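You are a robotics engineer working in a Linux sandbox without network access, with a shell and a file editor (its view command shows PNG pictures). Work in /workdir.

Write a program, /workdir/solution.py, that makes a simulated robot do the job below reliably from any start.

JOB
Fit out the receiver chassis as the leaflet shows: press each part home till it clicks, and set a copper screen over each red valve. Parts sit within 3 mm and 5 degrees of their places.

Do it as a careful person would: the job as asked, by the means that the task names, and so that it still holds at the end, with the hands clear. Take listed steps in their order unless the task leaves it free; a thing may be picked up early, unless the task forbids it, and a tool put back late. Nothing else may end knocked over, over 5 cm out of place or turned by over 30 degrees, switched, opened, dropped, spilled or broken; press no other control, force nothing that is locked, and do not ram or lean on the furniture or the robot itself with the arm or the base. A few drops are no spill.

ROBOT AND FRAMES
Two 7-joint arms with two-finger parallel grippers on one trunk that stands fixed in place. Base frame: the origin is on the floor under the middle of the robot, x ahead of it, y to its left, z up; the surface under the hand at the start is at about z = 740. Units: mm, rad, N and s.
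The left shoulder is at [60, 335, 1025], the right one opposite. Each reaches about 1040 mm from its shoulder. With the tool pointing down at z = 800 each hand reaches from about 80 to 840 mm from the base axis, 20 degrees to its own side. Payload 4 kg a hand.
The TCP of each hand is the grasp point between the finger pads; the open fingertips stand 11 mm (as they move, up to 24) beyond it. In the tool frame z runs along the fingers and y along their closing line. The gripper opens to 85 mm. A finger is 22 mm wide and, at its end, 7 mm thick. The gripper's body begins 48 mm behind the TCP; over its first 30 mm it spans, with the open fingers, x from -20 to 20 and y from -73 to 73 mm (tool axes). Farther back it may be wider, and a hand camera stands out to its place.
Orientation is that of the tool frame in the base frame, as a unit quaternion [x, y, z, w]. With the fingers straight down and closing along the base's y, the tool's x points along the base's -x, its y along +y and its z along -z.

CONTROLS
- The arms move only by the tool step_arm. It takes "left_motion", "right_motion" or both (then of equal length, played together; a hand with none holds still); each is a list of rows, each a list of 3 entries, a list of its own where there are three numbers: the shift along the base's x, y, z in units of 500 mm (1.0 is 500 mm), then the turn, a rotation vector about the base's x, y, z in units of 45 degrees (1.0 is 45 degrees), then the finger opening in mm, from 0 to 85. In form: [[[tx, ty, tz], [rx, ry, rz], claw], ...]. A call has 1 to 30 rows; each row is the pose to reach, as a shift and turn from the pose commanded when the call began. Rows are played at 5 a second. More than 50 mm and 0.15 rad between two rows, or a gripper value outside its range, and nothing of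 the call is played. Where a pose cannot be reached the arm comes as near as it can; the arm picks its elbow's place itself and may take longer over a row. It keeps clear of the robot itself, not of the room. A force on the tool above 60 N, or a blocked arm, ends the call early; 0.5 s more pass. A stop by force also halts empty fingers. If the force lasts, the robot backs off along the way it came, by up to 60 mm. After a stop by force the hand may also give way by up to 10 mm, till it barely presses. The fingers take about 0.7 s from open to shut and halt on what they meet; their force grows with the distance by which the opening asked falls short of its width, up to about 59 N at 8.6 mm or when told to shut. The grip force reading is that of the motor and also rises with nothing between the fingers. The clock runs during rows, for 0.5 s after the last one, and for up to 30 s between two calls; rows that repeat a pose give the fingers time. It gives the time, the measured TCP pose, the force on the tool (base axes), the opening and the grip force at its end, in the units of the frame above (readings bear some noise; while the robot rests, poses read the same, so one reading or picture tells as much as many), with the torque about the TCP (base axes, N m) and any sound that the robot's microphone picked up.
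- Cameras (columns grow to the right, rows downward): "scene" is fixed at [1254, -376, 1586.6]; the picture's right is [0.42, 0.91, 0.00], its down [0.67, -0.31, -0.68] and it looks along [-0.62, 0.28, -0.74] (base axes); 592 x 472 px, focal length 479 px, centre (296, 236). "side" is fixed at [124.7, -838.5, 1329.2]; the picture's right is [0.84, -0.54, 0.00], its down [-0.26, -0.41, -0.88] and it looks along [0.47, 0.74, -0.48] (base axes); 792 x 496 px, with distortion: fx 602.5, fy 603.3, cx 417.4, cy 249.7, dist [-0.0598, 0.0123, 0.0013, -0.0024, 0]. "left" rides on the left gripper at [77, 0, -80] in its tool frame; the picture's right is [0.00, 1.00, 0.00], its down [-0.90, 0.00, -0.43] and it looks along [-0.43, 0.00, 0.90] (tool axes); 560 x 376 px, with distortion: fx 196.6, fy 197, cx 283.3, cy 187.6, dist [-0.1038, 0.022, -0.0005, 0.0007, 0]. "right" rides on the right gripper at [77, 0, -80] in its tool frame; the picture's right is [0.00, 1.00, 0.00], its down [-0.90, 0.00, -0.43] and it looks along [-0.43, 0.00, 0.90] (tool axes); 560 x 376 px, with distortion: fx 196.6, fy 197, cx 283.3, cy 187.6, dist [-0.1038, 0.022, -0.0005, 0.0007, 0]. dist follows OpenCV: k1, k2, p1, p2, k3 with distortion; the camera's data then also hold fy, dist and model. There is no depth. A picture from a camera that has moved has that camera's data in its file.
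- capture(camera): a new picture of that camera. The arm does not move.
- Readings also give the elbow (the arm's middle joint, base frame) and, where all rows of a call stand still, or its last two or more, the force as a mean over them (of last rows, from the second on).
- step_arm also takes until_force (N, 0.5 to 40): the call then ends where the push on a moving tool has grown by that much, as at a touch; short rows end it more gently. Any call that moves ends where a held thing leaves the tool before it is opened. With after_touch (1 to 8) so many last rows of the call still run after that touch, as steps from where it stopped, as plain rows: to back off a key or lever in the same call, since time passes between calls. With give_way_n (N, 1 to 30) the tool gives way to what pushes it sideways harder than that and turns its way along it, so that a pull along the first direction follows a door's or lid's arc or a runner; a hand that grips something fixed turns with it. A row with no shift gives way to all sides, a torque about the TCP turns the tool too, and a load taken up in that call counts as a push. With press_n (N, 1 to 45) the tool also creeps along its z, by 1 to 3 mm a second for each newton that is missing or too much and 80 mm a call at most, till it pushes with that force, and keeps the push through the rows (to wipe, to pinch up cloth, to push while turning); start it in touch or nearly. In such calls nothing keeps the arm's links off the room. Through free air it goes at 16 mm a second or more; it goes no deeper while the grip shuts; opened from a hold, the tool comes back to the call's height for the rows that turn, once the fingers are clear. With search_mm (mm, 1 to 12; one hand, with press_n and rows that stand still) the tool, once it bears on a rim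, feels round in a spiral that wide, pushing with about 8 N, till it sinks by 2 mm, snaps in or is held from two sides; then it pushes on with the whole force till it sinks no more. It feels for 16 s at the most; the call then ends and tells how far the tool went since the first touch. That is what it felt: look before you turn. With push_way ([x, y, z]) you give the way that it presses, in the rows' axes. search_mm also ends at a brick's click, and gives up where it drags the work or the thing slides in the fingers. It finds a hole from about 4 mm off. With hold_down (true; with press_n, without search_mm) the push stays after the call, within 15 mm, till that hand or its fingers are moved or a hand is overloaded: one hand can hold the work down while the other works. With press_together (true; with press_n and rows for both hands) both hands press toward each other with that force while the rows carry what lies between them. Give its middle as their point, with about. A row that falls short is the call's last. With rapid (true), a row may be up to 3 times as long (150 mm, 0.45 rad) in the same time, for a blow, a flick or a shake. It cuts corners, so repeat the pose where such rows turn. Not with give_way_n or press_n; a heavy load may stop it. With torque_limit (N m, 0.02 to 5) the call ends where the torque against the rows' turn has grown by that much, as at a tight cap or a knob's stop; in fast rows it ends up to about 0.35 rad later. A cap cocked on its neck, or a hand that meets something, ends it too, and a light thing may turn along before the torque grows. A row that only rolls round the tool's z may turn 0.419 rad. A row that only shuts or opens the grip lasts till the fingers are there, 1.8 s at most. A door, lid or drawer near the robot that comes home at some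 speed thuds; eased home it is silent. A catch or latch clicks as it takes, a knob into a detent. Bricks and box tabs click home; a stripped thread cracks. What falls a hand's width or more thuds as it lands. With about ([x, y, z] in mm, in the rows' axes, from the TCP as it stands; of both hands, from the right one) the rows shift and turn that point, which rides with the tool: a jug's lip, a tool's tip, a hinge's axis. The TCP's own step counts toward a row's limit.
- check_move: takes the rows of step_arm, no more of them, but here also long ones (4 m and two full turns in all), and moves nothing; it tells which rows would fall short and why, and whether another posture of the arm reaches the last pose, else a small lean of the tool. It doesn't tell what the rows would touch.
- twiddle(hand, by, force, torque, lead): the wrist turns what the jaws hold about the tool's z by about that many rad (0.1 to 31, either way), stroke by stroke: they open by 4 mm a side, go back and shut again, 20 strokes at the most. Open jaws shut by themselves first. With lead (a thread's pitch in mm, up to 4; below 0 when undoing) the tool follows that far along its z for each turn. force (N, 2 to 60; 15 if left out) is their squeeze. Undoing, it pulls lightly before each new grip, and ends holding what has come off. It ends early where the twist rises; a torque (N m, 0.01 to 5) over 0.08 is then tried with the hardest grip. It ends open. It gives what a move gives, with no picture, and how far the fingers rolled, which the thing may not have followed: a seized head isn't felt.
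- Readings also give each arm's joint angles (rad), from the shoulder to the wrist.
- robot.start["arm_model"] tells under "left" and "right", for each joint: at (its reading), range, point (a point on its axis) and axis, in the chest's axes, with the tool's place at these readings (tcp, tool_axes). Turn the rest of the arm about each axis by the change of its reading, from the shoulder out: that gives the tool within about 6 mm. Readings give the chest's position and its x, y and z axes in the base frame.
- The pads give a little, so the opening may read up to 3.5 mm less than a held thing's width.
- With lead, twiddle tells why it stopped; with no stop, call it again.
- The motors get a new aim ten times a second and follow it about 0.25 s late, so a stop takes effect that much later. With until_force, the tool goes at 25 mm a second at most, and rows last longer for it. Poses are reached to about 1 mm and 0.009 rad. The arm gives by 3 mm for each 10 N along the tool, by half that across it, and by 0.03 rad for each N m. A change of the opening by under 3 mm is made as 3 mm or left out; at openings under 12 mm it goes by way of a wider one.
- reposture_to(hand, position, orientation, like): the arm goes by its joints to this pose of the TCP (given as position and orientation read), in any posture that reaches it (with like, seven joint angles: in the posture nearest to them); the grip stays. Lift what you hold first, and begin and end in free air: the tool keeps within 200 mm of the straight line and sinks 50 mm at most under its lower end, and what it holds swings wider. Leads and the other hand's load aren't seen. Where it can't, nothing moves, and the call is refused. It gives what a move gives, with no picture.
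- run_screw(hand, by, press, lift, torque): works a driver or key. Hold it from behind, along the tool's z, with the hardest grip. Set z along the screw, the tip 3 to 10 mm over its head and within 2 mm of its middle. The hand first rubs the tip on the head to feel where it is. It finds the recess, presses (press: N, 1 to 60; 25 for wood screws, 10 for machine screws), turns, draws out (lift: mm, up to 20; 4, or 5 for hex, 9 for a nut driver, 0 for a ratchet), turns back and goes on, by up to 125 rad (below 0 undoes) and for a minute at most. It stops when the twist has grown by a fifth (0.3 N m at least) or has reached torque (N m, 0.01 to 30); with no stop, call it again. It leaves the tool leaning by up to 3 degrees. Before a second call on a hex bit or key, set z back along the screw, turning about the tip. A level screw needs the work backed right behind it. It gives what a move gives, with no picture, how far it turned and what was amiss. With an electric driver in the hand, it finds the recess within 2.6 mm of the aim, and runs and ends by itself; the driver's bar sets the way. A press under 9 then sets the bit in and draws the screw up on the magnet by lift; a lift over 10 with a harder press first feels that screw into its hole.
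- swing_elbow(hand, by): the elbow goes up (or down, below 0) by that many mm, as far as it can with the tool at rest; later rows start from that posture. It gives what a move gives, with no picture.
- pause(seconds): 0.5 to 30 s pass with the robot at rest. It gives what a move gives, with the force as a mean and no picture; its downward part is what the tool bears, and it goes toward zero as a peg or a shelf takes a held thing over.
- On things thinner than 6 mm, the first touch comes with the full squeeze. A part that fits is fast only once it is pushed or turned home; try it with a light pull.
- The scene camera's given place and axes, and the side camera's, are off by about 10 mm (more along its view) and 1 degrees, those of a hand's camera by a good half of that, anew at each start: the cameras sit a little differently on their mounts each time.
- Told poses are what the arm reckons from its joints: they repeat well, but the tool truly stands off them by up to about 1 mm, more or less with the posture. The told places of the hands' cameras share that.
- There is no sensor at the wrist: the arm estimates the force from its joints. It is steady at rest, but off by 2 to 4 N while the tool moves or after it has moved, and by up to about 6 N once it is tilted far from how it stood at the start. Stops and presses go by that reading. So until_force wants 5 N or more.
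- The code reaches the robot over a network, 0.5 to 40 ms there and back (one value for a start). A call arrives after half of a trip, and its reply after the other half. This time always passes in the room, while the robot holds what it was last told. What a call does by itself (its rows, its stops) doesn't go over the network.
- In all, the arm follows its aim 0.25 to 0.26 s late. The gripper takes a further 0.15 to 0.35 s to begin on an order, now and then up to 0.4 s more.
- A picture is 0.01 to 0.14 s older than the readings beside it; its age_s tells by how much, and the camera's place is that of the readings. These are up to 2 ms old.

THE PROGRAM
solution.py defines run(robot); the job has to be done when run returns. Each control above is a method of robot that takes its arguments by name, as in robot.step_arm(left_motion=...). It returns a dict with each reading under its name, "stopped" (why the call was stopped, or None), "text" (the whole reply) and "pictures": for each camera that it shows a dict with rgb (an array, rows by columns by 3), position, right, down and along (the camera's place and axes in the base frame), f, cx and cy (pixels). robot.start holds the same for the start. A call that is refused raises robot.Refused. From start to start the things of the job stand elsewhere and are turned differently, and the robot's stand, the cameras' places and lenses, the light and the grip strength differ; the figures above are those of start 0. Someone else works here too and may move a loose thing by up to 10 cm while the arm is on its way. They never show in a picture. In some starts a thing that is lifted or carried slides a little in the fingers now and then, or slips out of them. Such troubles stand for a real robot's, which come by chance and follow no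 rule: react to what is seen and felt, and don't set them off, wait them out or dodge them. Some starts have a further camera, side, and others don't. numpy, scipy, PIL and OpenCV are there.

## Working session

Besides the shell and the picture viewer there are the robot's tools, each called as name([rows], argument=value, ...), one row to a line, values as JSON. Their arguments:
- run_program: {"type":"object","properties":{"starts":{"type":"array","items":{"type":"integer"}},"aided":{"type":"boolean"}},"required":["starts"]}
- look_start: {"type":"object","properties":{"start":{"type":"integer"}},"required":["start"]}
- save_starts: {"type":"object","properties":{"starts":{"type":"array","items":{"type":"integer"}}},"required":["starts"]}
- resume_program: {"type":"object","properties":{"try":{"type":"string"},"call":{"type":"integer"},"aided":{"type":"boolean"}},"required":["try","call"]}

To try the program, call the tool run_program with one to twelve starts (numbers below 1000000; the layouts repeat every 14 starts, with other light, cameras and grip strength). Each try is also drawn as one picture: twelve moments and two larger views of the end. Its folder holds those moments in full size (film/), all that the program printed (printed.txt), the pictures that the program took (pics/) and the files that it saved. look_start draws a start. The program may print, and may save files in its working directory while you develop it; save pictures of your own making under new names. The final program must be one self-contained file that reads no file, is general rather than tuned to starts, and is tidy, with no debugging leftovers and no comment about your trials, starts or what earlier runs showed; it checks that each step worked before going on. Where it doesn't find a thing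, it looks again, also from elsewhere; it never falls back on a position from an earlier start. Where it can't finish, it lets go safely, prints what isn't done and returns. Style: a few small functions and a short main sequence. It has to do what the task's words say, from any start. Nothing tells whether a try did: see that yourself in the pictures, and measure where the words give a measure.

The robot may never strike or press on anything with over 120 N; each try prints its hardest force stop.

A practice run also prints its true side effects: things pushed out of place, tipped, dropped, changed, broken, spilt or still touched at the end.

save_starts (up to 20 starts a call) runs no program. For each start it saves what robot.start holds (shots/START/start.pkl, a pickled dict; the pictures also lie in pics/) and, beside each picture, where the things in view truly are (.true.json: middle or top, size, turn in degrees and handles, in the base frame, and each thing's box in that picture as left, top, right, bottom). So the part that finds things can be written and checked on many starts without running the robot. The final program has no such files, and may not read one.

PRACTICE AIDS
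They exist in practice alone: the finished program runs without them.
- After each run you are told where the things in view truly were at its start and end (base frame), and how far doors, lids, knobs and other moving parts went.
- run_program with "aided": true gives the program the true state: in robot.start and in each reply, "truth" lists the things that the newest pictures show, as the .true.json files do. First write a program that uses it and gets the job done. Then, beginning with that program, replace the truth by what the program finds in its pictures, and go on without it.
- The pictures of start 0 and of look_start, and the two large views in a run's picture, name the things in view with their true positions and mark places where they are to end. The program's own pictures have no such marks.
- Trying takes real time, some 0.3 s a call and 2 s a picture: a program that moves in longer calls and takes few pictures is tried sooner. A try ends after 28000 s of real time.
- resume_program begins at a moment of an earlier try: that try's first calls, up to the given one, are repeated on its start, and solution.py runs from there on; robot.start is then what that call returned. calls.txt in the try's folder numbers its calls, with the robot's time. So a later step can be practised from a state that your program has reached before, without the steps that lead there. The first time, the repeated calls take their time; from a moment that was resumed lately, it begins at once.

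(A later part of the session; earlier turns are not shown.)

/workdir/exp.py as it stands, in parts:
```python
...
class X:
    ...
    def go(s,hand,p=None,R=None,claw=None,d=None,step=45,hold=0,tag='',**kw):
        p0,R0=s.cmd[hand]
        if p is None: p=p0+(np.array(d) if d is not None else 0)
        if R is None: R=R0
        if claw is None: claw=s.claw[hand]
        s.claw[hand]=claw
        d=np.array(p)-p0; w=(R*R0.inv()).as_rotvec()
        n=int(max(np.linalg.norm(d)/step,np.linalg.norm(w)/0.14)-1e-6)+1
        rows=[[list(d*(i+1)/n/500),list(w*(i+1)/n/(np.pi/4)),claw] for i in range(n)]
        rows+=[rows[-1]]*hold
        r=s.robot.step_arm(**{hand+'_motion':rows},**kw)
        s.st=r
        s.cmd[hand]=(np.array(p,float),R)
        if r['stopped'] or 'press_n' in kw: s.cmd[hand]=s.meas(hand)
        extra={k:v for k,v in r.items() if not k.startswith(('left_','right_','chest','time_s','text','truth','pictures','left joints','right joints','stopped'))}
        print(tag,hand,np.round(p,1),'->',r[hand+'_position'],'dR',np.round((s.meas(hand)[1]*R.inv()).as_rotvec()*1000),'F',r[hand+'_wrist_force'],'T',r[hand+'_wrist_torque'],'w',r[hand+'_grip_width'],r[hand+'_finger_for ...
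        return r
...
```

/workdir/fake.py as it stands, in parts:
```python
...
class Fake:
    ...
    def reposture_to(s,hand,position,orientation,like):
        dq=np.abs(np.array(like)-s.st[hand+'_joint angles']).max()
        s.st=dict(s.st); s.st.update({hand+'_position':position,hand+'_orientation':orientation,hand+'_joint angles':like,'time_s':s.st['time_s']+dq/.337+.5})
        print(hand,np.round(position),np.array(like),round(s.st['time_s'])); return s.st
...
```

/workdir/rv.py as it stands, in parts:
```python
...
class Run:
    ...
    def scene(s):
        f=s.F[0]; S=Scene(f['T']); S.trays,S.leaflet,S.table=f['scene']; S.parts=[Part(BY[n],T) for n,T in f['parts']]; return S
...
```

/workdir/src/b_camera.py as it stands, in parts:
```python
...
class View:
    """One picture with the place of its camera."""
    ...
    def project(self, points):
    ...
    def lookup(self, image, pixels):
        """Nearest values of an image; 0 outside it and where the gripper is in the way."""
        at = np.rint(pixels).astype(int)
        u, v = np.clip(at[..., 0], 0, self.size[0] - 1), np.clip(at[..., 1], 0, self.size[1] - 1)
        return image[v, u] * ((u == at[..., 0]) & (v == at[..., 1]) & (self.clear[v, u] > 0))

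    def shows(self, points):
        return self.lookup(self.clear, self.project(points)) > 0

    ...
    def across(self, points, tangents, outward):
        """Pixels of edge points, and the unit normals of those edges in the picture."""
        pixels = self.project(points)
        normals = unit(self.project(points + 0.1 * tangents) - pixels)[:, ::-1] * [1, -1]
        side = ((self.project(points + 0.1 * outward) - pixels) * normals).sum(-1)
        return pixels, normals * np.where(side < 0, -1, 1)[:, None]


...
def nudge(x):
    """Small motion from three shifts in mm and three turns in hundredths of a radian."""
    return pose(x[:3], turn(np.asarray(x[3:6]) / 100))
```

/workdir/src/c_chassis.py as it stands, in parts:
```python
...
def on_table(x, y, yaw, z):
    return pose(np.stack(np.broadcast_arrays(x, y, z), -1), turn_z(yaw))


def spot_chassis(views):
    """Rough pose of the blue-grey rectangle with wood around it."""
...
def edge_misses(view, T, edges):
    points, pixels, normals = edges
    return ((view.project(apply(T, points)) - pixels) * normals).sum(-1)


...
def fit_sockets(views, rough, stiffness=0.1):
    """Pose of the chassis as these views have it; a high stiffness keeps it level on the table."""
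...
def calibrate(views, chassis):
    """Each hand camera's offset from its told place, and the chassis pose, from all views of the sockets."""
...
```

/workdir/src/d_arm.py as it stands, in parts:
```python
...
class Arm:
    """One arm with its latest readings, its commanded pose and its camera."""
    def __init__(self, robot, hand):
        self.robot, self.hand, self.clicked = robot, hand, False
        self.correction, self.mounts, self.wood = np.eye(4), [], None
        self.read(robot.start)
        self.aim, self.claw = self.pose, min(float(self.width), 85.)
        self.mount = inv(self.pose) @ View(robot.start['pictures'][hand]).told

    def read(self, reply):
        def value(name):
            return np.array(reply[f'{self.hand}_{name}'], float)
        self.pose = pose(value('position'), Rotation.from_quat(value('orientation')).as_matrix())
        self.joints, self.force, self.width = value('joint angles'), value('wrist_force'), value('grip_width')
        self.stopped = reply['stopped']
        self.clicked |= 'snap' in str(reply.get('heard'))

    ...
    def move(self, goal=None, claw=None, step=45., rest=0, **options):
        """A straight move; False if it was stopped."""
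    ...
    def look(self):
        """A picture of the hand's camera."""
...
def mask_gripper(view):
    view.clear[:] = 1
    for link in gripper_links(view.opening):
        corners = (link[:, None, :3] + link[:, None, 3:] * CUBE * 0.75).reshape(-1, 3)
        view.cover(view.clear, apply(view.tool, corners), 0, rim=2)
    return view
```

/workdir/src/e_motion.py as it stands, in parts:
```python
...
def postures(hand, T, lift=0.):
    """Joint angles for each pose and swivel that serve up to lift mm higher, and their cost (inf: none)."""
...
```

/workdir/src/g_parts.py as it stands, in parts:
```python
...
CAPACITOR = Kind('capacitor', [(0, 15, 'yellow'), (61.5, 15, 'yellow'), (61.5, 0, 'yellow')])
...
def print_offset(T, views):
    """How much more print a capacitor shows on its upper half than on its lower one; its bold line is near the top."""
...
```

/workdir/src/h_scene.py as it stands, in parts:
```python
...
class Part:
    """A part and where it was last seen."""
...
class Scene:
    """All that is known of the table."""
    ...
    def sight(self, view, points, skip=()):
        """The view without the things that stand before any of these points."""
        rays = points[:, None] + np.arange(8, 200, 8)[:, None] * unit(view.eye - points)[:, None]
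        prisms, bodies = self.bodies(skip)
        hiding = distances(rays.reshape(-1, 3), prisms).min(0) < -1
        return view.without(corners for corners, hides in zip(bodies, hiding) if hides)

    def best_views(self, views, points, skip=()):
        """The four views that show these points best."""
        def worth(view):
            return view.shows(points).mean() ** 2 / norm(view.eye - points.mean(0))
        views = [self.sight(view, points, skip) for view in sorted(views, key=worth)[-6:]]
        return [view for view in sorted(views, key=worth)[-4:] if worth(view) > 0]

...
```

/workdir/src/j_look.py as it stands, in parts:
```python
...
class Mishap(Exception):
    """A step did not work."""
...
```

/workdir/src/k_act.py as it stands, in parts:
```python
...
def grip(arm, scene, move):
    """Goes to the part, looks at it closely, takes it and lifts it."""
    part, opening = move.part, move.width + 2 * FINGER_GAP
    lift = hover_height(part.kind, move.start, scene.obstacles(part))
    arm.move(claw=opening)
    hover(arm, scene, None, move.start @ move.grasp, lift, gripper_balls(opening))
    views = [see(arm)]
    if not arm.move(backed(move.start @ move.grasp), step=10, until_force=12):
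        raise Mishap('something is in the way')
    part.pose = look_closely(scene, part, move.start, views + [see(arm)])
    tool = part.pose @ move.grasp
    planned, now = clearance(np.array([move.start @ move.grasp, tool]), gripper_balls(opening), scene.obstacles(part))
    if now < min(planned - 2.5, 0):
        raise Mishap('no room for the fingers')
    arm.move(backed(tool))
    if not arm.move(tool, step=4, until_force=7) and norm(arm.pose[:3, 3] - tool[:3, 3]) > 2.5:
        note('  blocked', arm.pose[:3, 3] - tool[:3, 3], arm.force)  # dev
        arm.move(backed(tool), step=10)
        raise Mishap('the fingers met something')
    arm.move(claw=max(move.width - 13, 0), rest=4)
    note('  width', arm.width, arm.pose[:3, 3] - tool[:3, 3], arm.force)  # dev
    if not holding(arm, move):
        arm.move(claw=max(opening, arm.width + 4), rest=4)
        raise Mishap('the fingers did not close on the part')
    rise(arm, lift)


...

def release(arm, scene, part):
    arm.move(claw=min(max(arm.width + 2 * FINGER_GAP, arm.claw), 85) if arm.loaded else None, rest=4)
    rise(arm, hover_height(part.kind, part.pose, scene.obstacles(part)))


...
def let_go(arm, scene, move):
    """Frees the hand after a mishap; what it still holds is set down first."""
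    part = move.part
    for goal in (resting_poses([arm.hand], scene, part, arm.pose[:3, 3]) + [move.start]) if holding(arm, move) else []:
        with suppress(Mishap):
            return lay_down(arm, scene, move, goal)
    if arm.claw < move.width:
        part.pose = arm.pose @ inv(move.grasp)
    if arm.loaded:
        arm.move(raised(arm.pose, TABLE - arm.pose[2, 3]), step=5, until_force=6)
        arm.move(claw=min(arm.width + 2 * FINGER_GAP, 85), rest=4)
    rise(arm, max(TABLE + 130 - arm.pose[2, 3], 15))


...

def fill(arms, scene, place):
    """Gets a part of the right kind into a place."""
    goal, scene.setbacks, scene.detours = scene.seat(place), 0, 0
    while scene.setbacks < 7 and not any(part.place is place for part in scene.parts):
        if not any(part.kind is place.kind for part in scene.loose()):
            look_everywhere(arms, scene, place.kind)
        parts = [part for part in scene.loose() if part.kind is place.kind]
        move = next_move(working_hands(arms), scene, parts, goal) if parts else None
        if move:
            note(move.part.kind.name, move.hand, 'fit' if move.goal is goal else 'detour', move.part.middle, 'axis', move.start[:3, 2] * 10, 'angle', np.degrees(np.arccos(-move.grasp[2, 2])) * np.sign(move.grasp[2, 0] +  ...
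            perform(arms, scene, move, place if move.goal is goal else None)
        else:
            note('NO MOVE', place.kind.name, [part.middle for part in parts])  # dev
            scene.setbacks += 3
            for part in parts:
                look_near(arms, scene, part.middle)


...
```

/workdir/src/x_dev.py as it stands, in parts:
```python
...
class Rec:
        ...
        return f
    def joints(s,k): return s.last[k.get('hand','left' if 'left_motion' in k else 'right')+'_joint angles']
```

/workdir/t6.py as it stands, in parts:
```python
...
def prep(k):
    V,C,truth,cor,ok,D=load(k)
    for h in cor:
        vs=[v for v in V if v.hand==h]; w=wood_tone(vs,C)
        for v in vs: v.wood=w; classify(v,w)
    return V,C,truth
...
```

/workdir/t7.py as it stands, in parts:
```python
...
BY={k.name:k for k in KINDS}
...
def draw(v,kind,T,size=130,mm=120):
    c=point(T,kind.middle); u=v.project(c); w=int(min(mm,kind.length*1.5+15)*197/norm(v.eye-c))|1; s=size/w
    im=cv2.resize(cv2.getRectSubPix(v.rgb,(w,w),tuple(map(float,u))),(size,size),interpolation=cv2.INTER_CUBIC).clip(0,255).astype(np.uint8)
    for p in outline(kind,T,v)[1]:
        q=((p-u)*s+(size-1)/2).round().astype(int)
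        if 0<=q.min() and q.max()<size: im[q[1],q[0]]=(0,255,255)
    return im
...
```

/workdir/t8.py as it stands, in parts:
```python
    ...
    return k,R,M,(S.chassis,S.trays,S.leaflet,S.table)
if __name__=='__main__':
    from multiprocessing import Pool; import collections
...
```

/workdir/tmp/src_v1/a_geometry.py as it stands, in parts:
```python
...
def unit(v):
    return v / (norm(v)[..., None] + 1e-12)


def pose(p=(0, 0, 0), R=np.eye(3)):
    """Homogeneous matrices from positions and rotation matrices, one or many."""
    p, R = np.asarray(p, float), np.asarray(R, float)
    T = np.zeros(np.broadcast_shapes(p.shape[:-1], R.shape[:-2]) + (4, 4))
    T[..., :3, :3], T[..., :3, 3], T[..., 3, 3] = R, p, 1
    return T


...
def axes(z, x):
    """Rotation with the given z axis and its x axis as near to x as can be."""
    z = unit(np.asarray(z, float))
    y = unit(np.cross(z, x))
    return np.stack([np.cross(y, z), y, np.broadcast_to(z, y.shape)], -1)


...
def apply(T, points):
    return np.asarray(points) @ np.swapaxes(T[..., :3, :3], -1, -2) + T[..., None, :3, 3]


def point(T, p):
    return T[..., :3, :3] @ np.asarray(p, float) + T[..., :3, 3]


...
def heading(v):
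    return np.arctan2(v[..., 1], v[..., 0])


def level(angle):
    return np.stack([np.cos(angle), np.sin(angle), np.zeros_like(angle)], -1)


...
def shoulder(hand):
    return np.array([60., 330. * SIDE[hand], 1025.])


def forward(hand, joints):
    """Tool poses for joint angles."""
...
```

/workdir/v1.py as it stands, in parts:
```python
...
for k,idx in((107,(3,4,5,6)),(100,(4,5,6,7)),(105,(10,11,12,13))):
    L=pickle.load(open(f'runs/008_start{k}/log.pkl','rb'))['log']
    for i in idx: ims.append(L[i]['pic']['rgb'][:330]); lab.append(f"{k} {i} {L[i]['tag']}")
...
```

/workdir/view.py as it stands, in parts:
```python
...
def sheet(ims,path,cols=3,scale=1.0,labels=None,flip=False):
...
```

```bash
cd /workdir && export OMP_NUM_THREADS=1 OPENBLAS_NUM_THREADS=1 && cat > t26.py <<'E'
from t25 import *
def load(k):
    L=pickle.load(open(f'runs/008_start{k}/log.pkl','rb')); V=[]
    for e in L['log']:
        v=View(e['pic'],L['cal'][e['hand']][0]); h=v.hand=e['hand']; s=e['st']; v.joints=np.array(s[h+'_joint angles']); v.opening=s[h+'_grip_width']
        v.tool=pose(s[h+'_position'],Rotation.from_quat(s[h+'_orientation']).as_matrix()); V.append(mask_gripper(v))
    return V,list(L['cal'].values())[0][1]
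def bent(h,j,o): return forward(h,j+o)@inv(forward(h,j))
def cal2(S,C,sig,test=None):
    hands=sorted({v.hand for v,e in S})
    def place(x,v):
        y=x[3:].reshape(-1,13)[hands.index(v.hand)]
        v.pose=bent(v.hand,v.joints,y[6:]*sig)@v.told@nudge(y[:6])
    def P(x): return C@on_table(x[0],x[1],x[2]/100,0.)
    w=np.r_[[.05]*3,([.25]*3+[1.2]*3+[1]*7)*len(hands)]
    def misses(x):
        for v,e in S: place(x,v)
        return np.concatenate([edge_misses(v,P(x),e) for v,e in S]+[x*w])
    x=np.zeros(len(w))
    for it in range(3):
        r=misses(x); J=np.array([misses(x+d)-r for d in np.eye(len(x))*.01]).T*100; x=x-np.linalg.lstsq(J,r,rcond=None)[0]
    m=misses(x)[:-len(x)]
    if test: place(x,test[0]); return np.sqrt(np.mean(edge_misses(test[0],P(x),test[1])**2))
    return np.sqrt(np.mean(m**2)),x
if __name__=='__main__':
  for k in range(100,112):
    V,C=load(k); S=sight(V,C); own=[]
    for v,e in S: T=fit_sockets([v],C); own.append(np.sqrt(np.mean(edge_misses(v,T,e)**2)))
    out=f'{k} n={len(S)} own {np.mean(own):.2f}'
    for sig in (1e-6,0.001,0.003):
        r,x=cal2(S,C,sig); cv=[cal2(S[:i]+S[i+1:],C,sig,S[i]) for i in range(len(S))]
        out+=f' | fit {r:.2f} cv {np.mean(cv):.2f}'
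    print(out,(x[3:].reshape(-1,13)[:,6:]*3).round(1).tolist(),flush=True)
E
python t26.py
```

```text
100 n=9 own 0.29 | fit 0.35 cv 0.43 | fit 0.31 cv 0.41 | fit 0.31 cv 0.46 [[1.0, -0.4, 0.3, 0.4, -0.8, -0.9, -0.5], [-2.1, 0.3, -2.1, 0.8, 0.9, 0.5, 0.6]]
101 n=9 own 0.30 | fit 0.34 cv 0.42 | fit 0.31 cv 0.39 | fit 0.31 cv 0.47 [[-1.1, -0.3, -0.1, 0.6, -0.2, -1.1, -0.5], [-0.2, -2.2, -0.7, 1.2, 0.1, -0.2, 0.1]]
102 n=9 own 0.26 | fit 0.34 cv 0.50 | fit 0.28 cv 0.49 | fit 0.27 cv 0.55 [[0.4, 1.9, -0.3, -0.6, 1.2, -0.3, 0.1], [-1.1, 2.5, -0.4, -1.6, 0.7, 0.8, 1.0]]
103 n=9 own 0.25 | fit 0.34 cv 0.58 | fit 0.25 cv 0.35 | fit 0.25 cv 0.33 [[0.1, -1.4, -1.1, -1.6, -1.0, -0.2, 0.0], [-1.1, -1.1, 1.0, -0.4, -0.3, -0.6, 0.3]]
104 n=9 own 0.26 | fit 0.44 cv 0.78 | fit 0.26 cv 0.34 | fit 0.26 cv 0.37 [[-0.4, -0.0, -0.4, -0.1, -0.0, -0.2, -0.2], [-0.3, 0.7, 1.5, -0.4, 1.1, 0.4, -0.9]]
105 n=10 own 0.26 | fit 0.41 cv 0.60 | fit 0.28 cv 0.48 | fit 0.28 cv 0.59 [[0.5, -1.5, 0.6, 0.4, 0.5, 0.4, 0.1], [-1.2, -1.4, -1.0, 1.9, -0.1, 0.3, -0.0]]
106 n=9 own 0.26 | fit 0.57 cv 1.09 | fit 0.28 cv 0.44 | fit 0.28 cv 0.49 [[1.0, -0.2, 0.1, 0.4, -0.3, 0.5, -1.7], [-2.6, 1.3, -0.6, 0.4, 2.1, -0.4, -0.8]]
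107 n=9 own 0.26 | fit 0.44 cv 0.72 | fit 0.28 cv 0.40 | fit 0.27 cv 0.44 [[0.3, 3.2, 2.3, -1.5, 0.9, -1.2, -0.6], [-0.6, 0.0, -0.2, -0.2, 0.2, 0.1, 0.3]]
108 n=9 own 0.31 | fit 0.44 cv 0.72 | fit 0.33 cv 0.46 | fit 0.32 cv 0.49 [[-2.0, -1.5, -0.8, 0.9, -0.4, 0.2, -0.7], [0.0, -1.1, 2.1, 1.1, -2.3, -0.7, 0.6]]
109 n=9 own 0.28 | fit 0.37 cv 0.50 | fit 0.31 cv 0.59 | fit 0.30 cv 0.66 [[-2.4, -3.4, -1.9, 4.7, 1.7, -0.5, 1.1], [3.0, 1.3, 0.9, -0.9, 0.3, -1.0, 0.7]]
110 n=4 own 0.28 | fit 0.30 cv 0.38 | fit 0.30 cv 0.47 | fit 0.29 cv 0.51 [[0.0, 0.2, 1.2, 2.2, 0.8, -1.6, 0.1]]
111 n=10 own 0.25 | fit 0.38 cv 0.55 | fit 0.30 cv 0.72 | fit 0.28 cv 0.72 [[-0.7, -1.3, -1.9, 1.4, 1.2, -1.1, 1.3], [-3.2, -4.2, -6.2, 4.6, 5.2, 0.1, 0.5]]
```

```bash
cd /workdir && export OMP_NUM_THREADS=1 OPENBLAS_NUM_THREADS=1 && cat > t27.py <<'E'
from t26 import *
np.set_printoptions(precision=2)
V,C=load(103); v0=V[0]; mount=inv(v0.tool)@v0.told
def synth(h,x,y,yaw,d,lean=0,side=0):
    spot=point(C,[x,y*SIDE[h],0]); o=heading(spot-shoulder(h)); 
    for l in np.radians(np.arange(lean,50,8)):
        along=level(np.array(o+np.radians(side)*SIDE[h]))*np.sin(l)-UP*np.cos(l)
        cam=pose(spot-d*along,axes(along,level(np.array(o+np.radians(yaw)*SIDE[h]-np.pi/2)))); tool=cam@inv(mount)
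        j,c=postures(h,tool[None])
        if c.min()<np.inf: break
    else: print('none',x,y,yaw,d,lean,side); return None
    v=copy.copy(v0); v.clear=v0.clear.copy(); v.hand,v.told,v.pose,v.tool,v.joints=h,cam,cam,tool,j[0,c[0].argmin()]; mask_gripper(v)
    facing=((point(inv(C),v.eye)-WALL_FOOT)*WALL_NORMAL).sum(-1)>0; P=WALL_FOOT+np.where(facing,0,WALL_HEIGHT)[:,None]*UP; out=WALL_NORMAL@C[:3,:3].T
    px,n=v.across(apply(C,P),np.cross(out,UP),out); k=v.shows(apply(C,P))&(np.arange(len(P))%3>0)
    return v,(P[k],px[k],n[k])
def cov(looks):
    S=[s for h in SIDE for l in looks for s in [synth(h,*l)] if s]; hands=['left','right']; sig=.001
    def place(x,v):
        y=x[3:].reshape(-1,13)[hands.index(v.hand)]; v.pose=bent(v.hand,v.joints,y[6:]*sig)@v.told@nudge(y[:6])
    w=np.r_[[.05]*3,([.25]*3+[1.2]*3+[1]*7)*2]
    def misses(x):
        for v,e in S: place(x,v)
        return np.concatenate([edge_misses(v,C@on_table(x[0],x[1],x[2]/100,0.),e) for v,e in S]+[x*w])
    x=np.zeros(len(w)); r=misses(x); J=np.array([misses(x+d)-r for d in np.eye(len(x))*.01]).T*100; K=inv(J.T@J)
    def f(x):
        p=point(inv(mount),[0,0,60]); c=point(inv(nudge(x[3:9])),p)
        j=postures('left',pose(point(C,[0,90,60]),axes([0,0,-1],[-1,0,0]))[None])[0][0,2]
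        return np.r_[c-p,point(bent('left',j,x[9:16]*sig),forward('left',j)[:3,3])-point(C@on_table(x[0],x[1],x[2]/100,0.),[0,90,60])]
    G=np.array([f(d)-f(x) for d in np.eye(len(x))*.01]).T*100
    return np.sqrt(np.diag(G@K@G.T))
base=[(-20,-70,55,200),(-20,0,-5,195),(-20,90,-75,200),(90,250,0,280)]
print('base',cov(base))
print('far',cov(base+[(-20,0,0,330)]))
print('lean',cov(base+[(-20,0,0,210,35)]))
print('leanside',cov(base+[(-20,0,30,220,35,60)]))
print('lean2',cov(base+[(-20,0,0,220,35,60),(-20,0,0,220,35,-60)]))
print('yaw',cov(base+[(-20,0,110,200),(-20,0,-130,200)]))
print('close',cov(base+[(-20,0,0,150)]))
E
python t27.py
```

```text
base [0.15 0.2  0.33 0.14 0.13 0.38]
far [0.14 0.2  0.33 0.13 0.13 0.38]
none -20 0 0 210 35 0
lean [0.14 0.2  0.33 0.14 0.13 0.38]
leanside [0.12 0.16 0.21 0.12 0.1  0.23]
lean2 [0.09 0.14 0.21 0.12 0.1  0.23]
yaw [0.08 0.1  0.28 0.08 0.08 0.29]
close [0.14 0.19 0.31 0.14 0.13 0.35]
```

```bash
cd /workdir && export OMP_NUM_THREADS=1 OPENBLAS_NUM_THREADS=1 && cat > t28.py <<'E'
from t26 import *
for name in sys.argv[1:]:
    R=Run(name); C=R.scene().chassis; print(name)
    V=allviews(R,200 if '115' in name else 1e9); S=[(v,e) for v,e in sight(V,C) if v.tag=='scene' or len(e[0])>150]
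    for v,e in S:
        j,c=postures(v.hand,v.tool[None]); v.joints=j[0,c[0].argmin()] if c.min()<np.inf else j[0,2]
    print(' own',[f'{np.sqrt(np.mean(edge_misses(v,fit_sockets([v],C),e)**2)):.2f}' for v,e in S])
    S0=[(v,e) for v,e in S if v.tag=='scene']
    for sig in (1e-6,.001,.003):
        r,x=cal2(S0,C,sig); y=x[3:].reshape(-1,13)
        print(sig,'explore',f'{r:.2f}',x[:3],y[:,:6].round(1).tolist(),(y[:,6:]*sig*1000).round(1).tolist())
        print('   test',[f'{v.hand[0]}{cal2(S0,C,sig,(v,e)):.2f}' for v,e in S])
        r,x=cal2(S,C,sig); y=x[3:].reshape(-1,13)
        print(sig,'all',f'{r:.2f}',x[:3],y[:,:6].round(1).tolist(),(y[:,6:]*sig*1000).round(1).tolist())
E
python t28.py 011_start112 011_start113
```

```text
011_start112
 own ['0.25', '0.25', '0.25', '0.24', '0.24', '0.25', '0.25', '0.26', '0.23', '0.23', '0.23', '0.26', '0.25', '0.23', '0.24', '0.23', '0.25', '0.30', '0.28', '0.28']
1e-06 explore 0.48 [0. 0. 0.] [[-5.0, 2.2, 1.9, 0.6, 0.0, 1.4], [2.3, -0.6, -3.7, -0.3, -0.7, -0.1]] [[0.0, 0.0, -0.0, 0.0, -0.0, -0.0, 0.0], [0.0, -0.0, -0.0, -0.0, -0.0, -0.0, 0.0]]
   test ['r0.25', 'r0.42', 'r0.39', 'r0.69', 'r0.35', 'l0.35', 'l0.64', 'l0.68', 'l0.41', 'l1.29', 'l1.20', 'l1.83', 'l1.98', 'r0.49', 'r0.71', 'r0.55', 'r0.58', 'r1.10', 'r1.21', 'r1.40']
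1e-06 all 0.71 [ 0.2  0.4 -0.3] [[-5.5, 0.7, 1.7, 0.1, -0.1, 1.6], [1.2, -0.6, -4.2, -0.2, -0.3, -0.2]] [[0.0, 0.0, -0.0, 0.0, -0.0, -0.0, 0.0], [0.0, -0.0, -0.0, -0.0, -0.0, -0.0, 0.0]]
0.001 explore 0.29 [-0.9 -0.5 -0.1] [[-5.3, 0.9, 1.2, -0.0, -0.0, 1.4], [1.2, -0.0, -4.2, -0.2, -0.2, -0.2]] [[-0.1, -1.0, -0.9, 3.7, -1.0, -2.8, 0.2], [-2.0, 1.1, -1.5, 0.8, -0.7, -0.4, 0.1]]
   test ['r0.29', 'r0.27', 'r0.28', 'r0.34', 'r0.29', 'l0.29', 'l0.33', 'l0.29', 'l0.27', 'l0.70', 'l0.64', 'l1.02', 'l1.13', 'r0.32', 'r0.45', 'r0.79', 'r0.80', 'r0.74', 'r0.81', 'r1.16']
0.001 all 0.36 [ 0.1  0.8 -0.2] [[-6.2, 0.5, 0.4, -0.2, 0.1, 1.5], [0.9, -1.0, -4.1, -0.4, -0.3, -0.2]] [[-1.7, -0.3, -0.8, 4.6, 0.0, -4.2, 0.0], [-0.2, 1.7, -0.4, -2.1, -1.5, -0.0, 0.1]]
0.003 explore 0.28 [-1.1 -1.  -0.2] [[-5.7, 0.6, 2.5, -0.1, 0.1, 1.2], [1.0, 0.2, -4.0, -0.2, -0.2, -0.1]] [[-0.7, -4.2, -2.1, 6.3, -1.1, -3.8, 1.1], [-3.8, 0.8, -2.7, 2.0, -0.6, -0.6, 0.5]]
   test ['r0.27', 'r0.27', 'r0.29', 'r0.32', 'r0.28', 'l0.26', 'l0.26', 'l0.27', 'l0.26', 'l0.81', 'l0.77', 'l1.09', 'l1.35', 'r0.30', 'r0.57', 'r0.83', 'r1.21', 'r1.46', 'r1.07', 'r1.43']
0.003 all 0.36 [ 0.1  1.  -0.2] [[-6.4, 0.3, 0.8, -0.2, 0.1, 1.5], [0.9, -1.0, -4.0, -0.4, -0.4, -0.1]] [[-2.8, -2.0, -1.1, 6.8, -0.4, -5.5, 0.4], [0.1, 1.7, -0.4, -2.4, -1.5, 0.1, 1.0]]
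011_start113
 own ['0.25', '0.24', '0.23', '0.25', '0.24', '0.26', '0.26', '0.26', '0.26', '0.36', '0.26', '0.39', '0.25', '0.26', '0.27', '0.26', '0.25', '0.27', '0.26', '0.29', '0.29', '0.24', '0.28', '0.28', '0.26', '0.26', '0.26', '0.26', '0.26', '0.27', '0.24', '0.25', '0.25', '0.26', '0.27', '0.25']
1e-06 explore 0.43 [ 0. -0. -0.] [[-2.0, 0.9, -1.2, -0.2, 0.8, 1.0], [5.3, 4.0, 4.1, 0.7, -0.4, 1.0]] [[0.0, -0.0, -0.0, -0.0, -0.0, -0.0, 0.0], [0.0, 0.0, -0.0, 0.0, -0.0, -0.0, 0.0]]
   test ['l0.44', 'l0.55', 'l0.25', 'l0.43', 'l0.27', 'r0.53', 'r0.30', 'r0.59', 'r0.32', 'r0.48', 'r1.57', 'r1.13', 'r0.57', 'r0.38', 'r0.40', 'r0.46', 'r0.45', 'r0.41', 'r0.39', 'r0.52', 'r0.58', 'r0.48', 'r0.53', 'l0.82', 'l0.92', 'l0.40', 'l0.59', 'l0.45', 'l0.30', 'l0.37', 'l0.29', 'l0.49', 'l1.02', 'l0.38', 'l0.41', 'l0.58']
1e-06 all 0.48 [ 0.1  0.  -0. ] [[-2.0, 0.2, -1.5, -0.5, 0.9, 1.1], [5.8, 3.0, 3.7, 0.2, -0.5, 1.1]] [[0.0, -0.0, -0.0, -0.0, 0.0, -0.0, 0.0], [0.0, 0.0, -0.0, 0.0, -0.0, 0.0, 0.0]]
0.001 explore 0.26 [0.1 0.5 0.1] [[-1.2, 1.2, -0.9, -0.2, 0.6, 1.2], [5.3, 3.2, 4.4, 0.3, -0.2, 0.9]] [[-1.0, -0.5, 0.3, -1.1, -1.5, -0.1, 0.1], [0.9, -0.2, -0.5, -0.6, -0.6, 0.3, -0.2]]
   test ['l0.27', 'l0.25', 'l0.24', 'l0.29', 'l0.25', 'r0.27', 'r0.28', 'r0.26', 'r0.27', 'r0.78', 'r0.96', 'r0.75', 'r0.38', 'r0.32', 'r0.38', 'r0.40', 'r0.34', 'r0.45', 'r0.41', 'r0.37', 'r0.31', 'r0.28', 'r0.31', 'l0.51', 'l0.81', 'l0.49', 'l0.44', 'l0.45', 'l0.31', 'l0.35', 'l0.32', 'l0.29', 'l0.83', 'l0.38', 'l0.43', 'l0.71']
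0.001 all 0.32 [-0.7  0.3 -0. ] [[-1.8, 1.0, -1.9, -0.4, 0.7, 1.1], [5.4, 3.0, 3.4, 0.2, -0.3, 1.1]] [[0.3, 1.1, 0.3, -0.6, -0.4, -0.0, -0.1], [1.2, 0.8, -0.3, 0.1, -0.7, 0.7, -0.2]]
0.003 explore 0.26 [0.2 0.8 0.1] [[-1.1, 1.2, -0.8, -0.2, 0.6, 1.2], [5.2, 3.1, 4.3, 0.3, -0.1, 0.8]] [[-1.8, -0.6, 0.1, -1.0, -1.7, -0.1, 0.8], [1.5, 0.0, 0.0, -1.1, -0.9, 0.2, -1.3]]
   test ['l0.27', 'l0.24', 'l0.23', 'l0.29', 'l0.25', 'r0.27', 'r0.27', 'r0.26', 'r0.27', 'r0.87', 'r0.80', 'r0.89', 'r0.41', 'r0.32', 'r0.36', 'r0.38', 'r0.34', 'r0.45', 'r0.41', 'r0.36', 'r0.31', 'r0.29', 'r0.30', 'l0.56', 'l0.90', 'l0.53', 'l0.47', 'l0.48', 'l0.31', 'l0.34', 'l0.32', 'l0.29', 'l0.90', 'l0.41', 'l0.47', 'l0.79']
0.003 all 0.32 [-0.7  0.3 -0. ] [[-1.7, 1.0, -2.0, -0.4, 0.7, 1.2], [5.3, 3.0, 3.4, 0.2, -0.2, 1.0]] [[0.3, 1.2, 0.4, -0.6, -0.4, -0.0, -0.9], [1.3, 0.9, -0.3, -0.0, -0.7, 0.7, -2.0]]
```

```bash
cd /workdir && export OMP_NUM_THREADS=1 OPENBLAS_NUM_THREADS=1 && cat t6.py data.py | head -70; cat t19.py; ls -la tmp | head -40
```

```text
from data import *
from f_colours import *
PAL=np.array([(120,90,60),(190,170,120),(80,130,150),(0,0,0),(90,30,30),(255,0,0),(0,200,0),(0,0,255),(255,255,0),(190,150,0),(220,90,60),(255,140,0),(255,255,255),(160,160,200),(255,0,255)],np.uint8)
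def prep(k):
    V,C,truth,cor,ok,D=load(k)
    for h in cor:
        vs=[v for v in V if v.hand==h]; w=wood_tone(vs,C)
        for v in vs: v.wood=w; classify(v,w)
    return V,C,truth
if __name__=='__main__':
  ims=[]
  for k in (100,103,106,109):
    t=time.time(); V,C,truth=prep(k); print(time.time()-t,V[0].wood,V[-1].wood,[wood_tone([v],C)[2].round(2) for v in V])
    for i in(4,7,13): ims+=[np.vstack([V[i].rgb.astype(np.uint8),PAL[V[i].chances.argmax(0)]])]
  sheet(ims,'tmp/a.png',6,scale=0.6)
import sys; sys.path.insert(0,'/workdir/src')
from e_motion import *
import pickle,time,os,json,glob
from view import sheet
np.set_printoptions(suppress=True,precision=2,linewidth=200)
class Fake:
    def __init__(s,r): s.start=dict(r['st'],pictures={r['hand']:r['pic']})
    def capture(s,camera): return s.start
KS=[int(p.split('start')[1].split('/')[0]) for p in sorted(glob.glob('/workdir/runs/00[89]_start*/log.pkl'))]
def load(k):
    path=glob.glob(f'/workdir/runs/00[89]_start{k}/log.pkl')[0]; D=pickle.load(open(path,'rb'))
    V=[Arm(Fake(r),r['hand']).look() for r in D['log']]
    f=f'/workdir/tmp/cal_{k}.pkl'
    if not os.path.exists(f): pickle.dump(calibrate(V,list(D['cal'].values())[0][1]),open(f,'wb'))
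    cor,C,ok=pickle.load(open(f,'rb'))
    for v in V: v.pose=v.told@cor[v.hand]; mask_gripper(v)
    truth={}
    for r in D['log']:
        for t in r['truth']: truth[(t['name'],tuple(t['centre']))]=t
    return V,C,list(truth.values()),cor,ok,D
def mosaic(V,C,z,x=(-260,420),y=(-700,700),res=1.):
    xs,ys=np.arange(x[1],x[0],-res),np.arange(y[1],y[0],-res)
    P=apply(C,grid(xs,ys,[z-784])).reshape(len(xs),len(ys),3); best=np.full(P.shape[:2],1e9); out=np.zeros(P.shape,np.uint8)
    for v in V:
        uv=v.project(P).astype(np.float32); d=np.where(v.lookup(v.clear,uv)>0,norm(P-v.eye),1e9); m=d<best; best[m]=d[m]
        out[m]=np.clip(cv2.remap(v.rgb,uv[...,0],uv[...,1],cv2.INTER_LINEAR),0,255)[m]
    return out
if __name__=='__main__':
    for k in KS:
        t=time.time(); V,C,truth,cor,ok,D=load(k)
        print(k,C[:2,3],np.degrees(heading(C[:3,0])).round(2),ok,[np.r_[c[:3,3],Rotation.from_matrix(c[:3,:3]).as_rotvec()*100] for c in cor.values()],len(truth),round(time.time()-t,1))
    print(truth[0])
    sheet([mosaic(*load(k)[:2],744,res=1.6) for k in (100,102,105,107,110,111)],'tmp/a.png',2)
from rv import *
np.set_printoptions(precision=2)
A=[]
pts=np.r_[grid([-11,11],[-11,0,11],[66]),grid([0],[-11,11],[66])]
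for n in ('009_start0','009_start1','009_start105'):
    R=Run(n); S=R.scene(); L=[(f['T'],r) for f in R.F if f['kind']=='square can' and f['tag']=='close' for r in f['views']]
    L+=[(p.pose,r) for p in S.parts if p.kind is CAN for r in R.F[0]['views']]
    for T,r in L:
        v=R.view(r,False); P=apply(T,pts)
        if v.shows(P).all() and norm(v.eye-P[0])<330:
            u=v.project(P).round().astype(int); A.append(features(cv2.GaussianBlur(v.rgb,(0,0),.6)[u[:,1],u[:,0]])-r[5])
A=np.vstack(A); print(len(A),np.percentile(A,[2,10,50,90,98],0),A.mean(0),A.std(0),np.corrcoef(A.T))
total 39280
drwxr-xr-x 3 agent agent     4096 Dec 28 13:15 .
drwxr-xr-x 9 agent agent     4096 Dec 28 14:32 ..
-rw-r--r-- 1 agent agent  1878557 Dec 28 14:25 a.png
-rw-r--r-- 1 agent agent  4308400 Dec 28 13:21 b.png
-rw-r--r-- 1 agent agent      567 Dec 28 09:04 cal0.pkl
-rw-r--r-- 1 agent agent      423 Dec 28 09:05 cal1.pkl
-rw-r--r-- 1 agent agent      712 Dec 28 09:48 cal_100.pkl
-rw-r--r-- 1 agent agent      712 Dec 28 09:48 cal_101.pkl
-rw-r--r-- 1 agent agent      712 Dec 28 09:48 cal_102.pkl
-rw-r--r-- 1 agent agent      712 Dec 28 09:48 cal_103.pkl
-rw-r--r-- 1 agent agent      712 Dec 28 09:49 cal_104.pkl
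-rw-r--r-- 1 agent agent      712 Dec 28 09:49 cal_105.pkl
-rw-r--r-- 1 agent agent      712 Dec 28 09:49 cal_106.pkl
-rw-r--r-- 1 agent agent      712 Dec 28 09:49 cal_107.pkl
-rw-r--r-- 1 agent agent      712 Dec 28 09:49 cal_108.pkl
-rw-r--r-- 1 agent agent      712 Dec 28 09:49 cal_109.pkl
-rw-r--r-- 1 agent agent      543 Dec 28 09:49 cal_110.pkl
-rw-r--r-- 1 agent agent      712 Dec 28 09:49 cal_111.pkl
-rw-r--r-- 1 agent agent 19548739 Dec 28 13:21 fits.pkl
-rw-r--r-- 1 agent agent      383 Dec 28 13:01 o1.txt
-rw-r--r-- 1 agent agent  3998172 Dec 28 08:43 scene0.png
-rw-r--r-- 1 agent agent  3501793 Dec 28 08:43 side0.png
-rw-r--r-- 1 agent agent  3583325 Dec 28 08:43 side1.png
-rw-r--r-- 1 agent agent  1153071 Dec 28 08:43 side2.png
drwxr-xr-x 3 agent agent     4096 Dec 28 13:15 src_v1
-rw-r--r-- 1 agent agent  2165184 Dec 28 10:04 train.pkl
```

```bash
cd /workdir && export OMP_NUM_THREADS=1 OPENBLAS_NUM_THREADS=1 && cat > t29.py <<'E'
from t7 import *
from h_scene import *
A=pickle.load(open('tmp/fits.pkl','rb')); ims=[];lab=[]
def disc(T,views,kind=CAPACITOR):
    circle,off,wt=level(np.arange(12)*np.pi/6),[0,0],[1e-6,1e-6]
    for view in views:
        for i,(h,side) in enumerate(((kind.length,1),(0,-1))):
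            face=apply(T,np.r_[3*circle,7*circle]+h*UP); facing=side*unit(view.eye-face[0])@T[:3,2]
            if facing>.2 and view.shows(face).all():
                off[i]+=facing*view.lookup(view.chances[COLOUR_INDEX['yellow']],view.project(face)).mean()/255; wt[i]+=facing
    return np.array(off)/wt,np.array(wt)
for k,R,M,sc in A:
    V,C,truth=prep(k); S=Scene(C); S.chassis,S.trays,S.leaflet,S.table=sc; S.parts=[Part(BY[r[0]],r[1]) for r in R]
    for p in S.parts:
        if p.kind is CAPACITOR:
            vs=S.best_views(V,p.corners,[p]); d,w=disc(p.pose,vs)
            print(k,f'z {p.pose[2,2]:.1f} print {print_offset(p.pose,vs):.1f} yellow top/bottom',d,w)
            for side in (1,-1):
                v=max(vs,key=lambda v:side*unit(v.eye-p.middle)@p.pose[:3,2]); ims.append(draw(v,p.kind,p.pose)); lab.append(f'{k} {side}')
sheet(ims,'tmp/a.png',12,labels=lab)
E
python t29.py
```

```text
100 z 0.0 print 6.1 yellow top/bottom [0.01 0.01] [0.51 0.31]
100 z -0.0 print 21.4 yellow top/bottom [0.   0.09] [1.58 0.45]
101 z -0.0 print 8.9 yellow top/bottom [0.   0.71] [0.  0.8]
101 z -0.2 print 3.7 yellow top/bottom [0.   0.68] [0.   0.88]
102 z -0.2 print 11.6 yellow top/bottom [0.   0.23] [0.   0.35]
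102 z -0.0 print 17.2 yellow top/bottom [0.  0.6] [0.   1.06]
103 z -0.0 print 10.8 yellow top/bottom [0.06 0.  ] [0.36 0.  ]
103 z 0.0 print 9.8 yellow top/bottom [0. 0.] [2.15 0.  ]
104 z -0.0 print 13.5 yellow top/bottom [0.01 0.  ] [0.39 0.  ]
104 z -0.0 print 13.3 yellow top/bottom [0.01 0.4 ] [0.63 0.95]
105 z -0.0 print 19.3 yellow top/bottom [0.   0.04] [0.   1.27]
105 z 0.0 print 14.7 yellow top/bottom [0.   0.18] [1.36 0.28]
106 z -0.0 print 9.2 yellow top/bottom [0. 1.] [0.   0.57]
106 z -0.0 print 16.4 yellow top/bottom [0.   0.55] [0.  1.5]
107 z 0.0 print 7.8 yellow top/bottom [0. 0.] [0. 0.]
107 z -0.0 print 14.7 yellow top/bottom [0.   0.78] [0.   1.84]
108 z 0.2 print 12.7 yellow top/bottom [0.01 0.  ] [1.28 0.  ]
108 z -0.3 print 7.5 yellow top/bottom [0.   0.81] [0.   2.47]
109 z 0.0 print 12.0 yellow top/bottom [0.03 0.  ] [0.25 0.  ]
109 z -0.0 print 9.8 yellow top/bottom [0.   0.75] [0.78 0.71]
110 z 0.0 print 11.3 yellow top/bottom [0.01 0.  ] [0.61 0.  ]
110 z 0.0 print 8.6 yellow top/bottom [0. 0.] [0.88 0.  ]
111 z 0.0 print 14.0 yellow top/bottom [0. 0.] [0.61 0.  ]
111 z 0.0 print 9.0 yellow top/bottom [0.01 0.  ] [0.43 0.  ]
```

View /workdir/tmp/a.png

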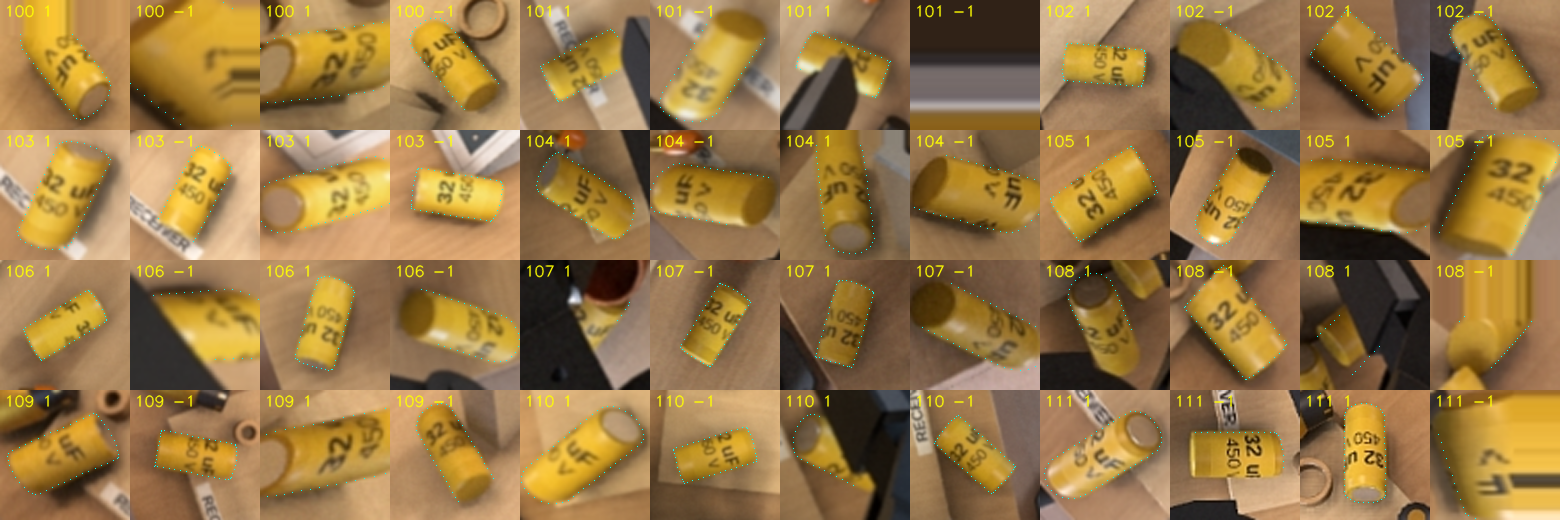

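```bash
cd /workdir && cat > ed.py <<'E'
def sub(path, old, new):
    path='/workdir/src/'+path; s=open(path).read(); assert s.count(old)==1, (path, s.count(old), old[:60]); open(path,'w').write(s.replace(old,new))
def cut(path, start, end, new):
    path='/workdir/src/'+path; s=open(path).read(); i=s.index(start); j=len(s) if end is None else s.index(end,i); open(path,'w').write(s[:i]+new+s[j:])
E
python - <<'E'
from ed import *
sub('k_act.py','''        if only(PLACES.index(place)):  # dev
            fill(arms, scene, place)''','''        fill(arms, scene, place)''')
sub('k_act.py','''    while ready and scene.setbacks''','''    ready = ready and only(PLACES.index(place))  # dev
    while ready and scene.setbacks''')
sub('k_act.py','''        raise Mishap('the fingers did not close on the part')
''','''        raise Mishap('the fingers did not close on the part')
    arm.carrying = True
''')
sub('k_act.py','''def release(arm, scene, part):
''','''def release(arm, scene, part):
    arm.carrying = False
''')
sub('k_act.py','''    if arm.claw < move.width:
        part.pose = arm.pose @ inv(move.grasp)
''','''    if arm.carrying:
        arm.carrying, part.pose = False, arm.pose @ inv(move.grasp)
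''')
sub('d_arm.py','''        self.robot, self.hand, self.clicked = robot, hand, False
''','''        self.robot, self.hand, self.clicked, self.carrying = robot, hand, False, False
''')
E
cat > build.py <<'E'
import glob,re,sys
head='''"""Fits out the receiver chassis in the leaflet's order.

The hand cameras are calibrated on the chassis's sockets and the parts are found by their shape and colour. Each part is
taken, stood upright in its socket and pressed home till it clicks.
"""
import copy
from collections import namedtuple
from contextlib import suppress
from functools import cache

import cv2
import numpy as np
from scipy.ndimage import map_coordinates
from scipy.optimize import least_squares
from scipy.spatial.transform import Rotation

cv2.setNumThreads(1)
'''
out=head
for f in sorted(glob.glob('/workdir/src/[a-w]_*.py')):
    L=[l for l in open(f).read().split('\n') if not re.match(r'(from|import) ',l) and not l.rstrip().endswith('# dev')]
    out+='\n\n'+'\n'.join(L).strip('\n')+'\n'
out=re.sub(r'\n{4,}','\n\n\n',out)
open(sys.argv[1] if len(sys.argv)>1 else '/workdir/tmp/final.py','w').write(out)
print(len(out.split('\n')),'lines; longest',max(map(len,out.split('\n'))))
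E
cat > undef.py <<'E'
import ast,sys,builtins,symtable
src=open(sys.argv[1]).read(); top=symtable.symtable(src,'f','exec'); G={s.get_name() for s in top.get_symbols() if s.is_assigned() or s.is_imported() or s.is_namespace()}
used=set()
def walk(t):
    for s in t.get_symbols():
        if s.is_global() and s.is_referenced() or t is top and s.is_referenced():
            used.add(s.get_name())
            if s.get_name() not in G and not hasattr(builtins,s.get_name()): print('undefined',s.get_name(),'in',t.get_name())
        if t.get_type()=='function' and s.is_local() and not s.is_referenced() and not s.is_parameter() and s.get_name()!='_' and not any(s.get_name() in c.get_identifiers() for c in t.get_children()): print('unused local',s.get_name(),'in',t.get_name())
    for c in t.get_children(): walk(c)
walk(top); print('unused globals',G-used)
E
export OMP_NUM_THREADS=1 OPENBLAS_NUM_THREADS=1; python build.py && python undef.py tmp/final.py && cat > t30.py <<'E'
# offline smoke test of calibrate with recorded views
from t26 import *
import time
for k in (104,106):
    V,C=load(k) if 0 else (None,None)
    L=pickle.load(open(f'runs/008_start{k}/log.pkl','rb'))
    class Fake:
        def __init__(s,r): s.start=dict(r['st'],pictures={r['hand']:r['pic']})
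        def capture(s,camera): return s.start
    V=[Arm(Fake(r),r['hand']).look() for r in L['log']]; t=time.time()
    C,sc=locate_sockets(V[:1],[spot_chassis(V[:1])]); print(sc,time.time()-t)
    tr,C,ok=calibrate(V,C); print(tr,C[:3,3],ok,time.time()-t)
    S=Scene(C@on_table(4,3,.02,0.)); print(S.shifted_chassis(V[:3])[:3,3],time.time()-t)
E
python t30.py
```

```text
1698 lines; longest 142
unused local good in agreeing_edges
unused local reach in fit_sockets
unused local flips in locate_sockets
unused local trims in misses
unused local placed in misses
unused local edges in genexpr
unused local tcp in route_is_free
unused local spots in wood_tone
unused local rivals in classify
unused local reach in refine
unused local side in genexpr
unused local corners in fixtures
unused local needed in missing
unused local known in missing
unused local axis in occupants
unused local side in view_sockets
unused local outward in look_near
unused local mishap in perform
unused local mishap in fill
unused globals {'run'}
17.004884719848633 2.5243616104125977
{'left': array([ 1.9, -1.9, -1.1, -0.7,  1. ,  0.3, -0.3, -0. , -0.4, -0.1, -0. , -0.2, -0. ]), 'right': array([ 3.6, -6.1,  3.7,  1.3, -1.3,  0.2, -0.5,  0.3,  1.3, -0.1,  1.1,  0.3, -0.1])} [642.2  49.9 784. ] True 5.264774560928345
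[642.3  49.9 784. ] 5.669909477233887
32.42059326171875 2.467592477798462
{'left': array([-2.5,  4.6,  2.7,  0.2,  0.5, -1.1,  0.7, -0.2, -0. ,  0.4, -0.3,  0.5, -0.3]), 'right': array([ 2.5, -1.1, -3.8, -0.9, -0.2,  0.5, -2.2,  1.1, -0.2,  0.2,  1.7, -0.6, -0.2])} [641.8  49.7 784. ] True 5.067029237747192
[641.8  49.6 784. ] 5.481959342956543
```

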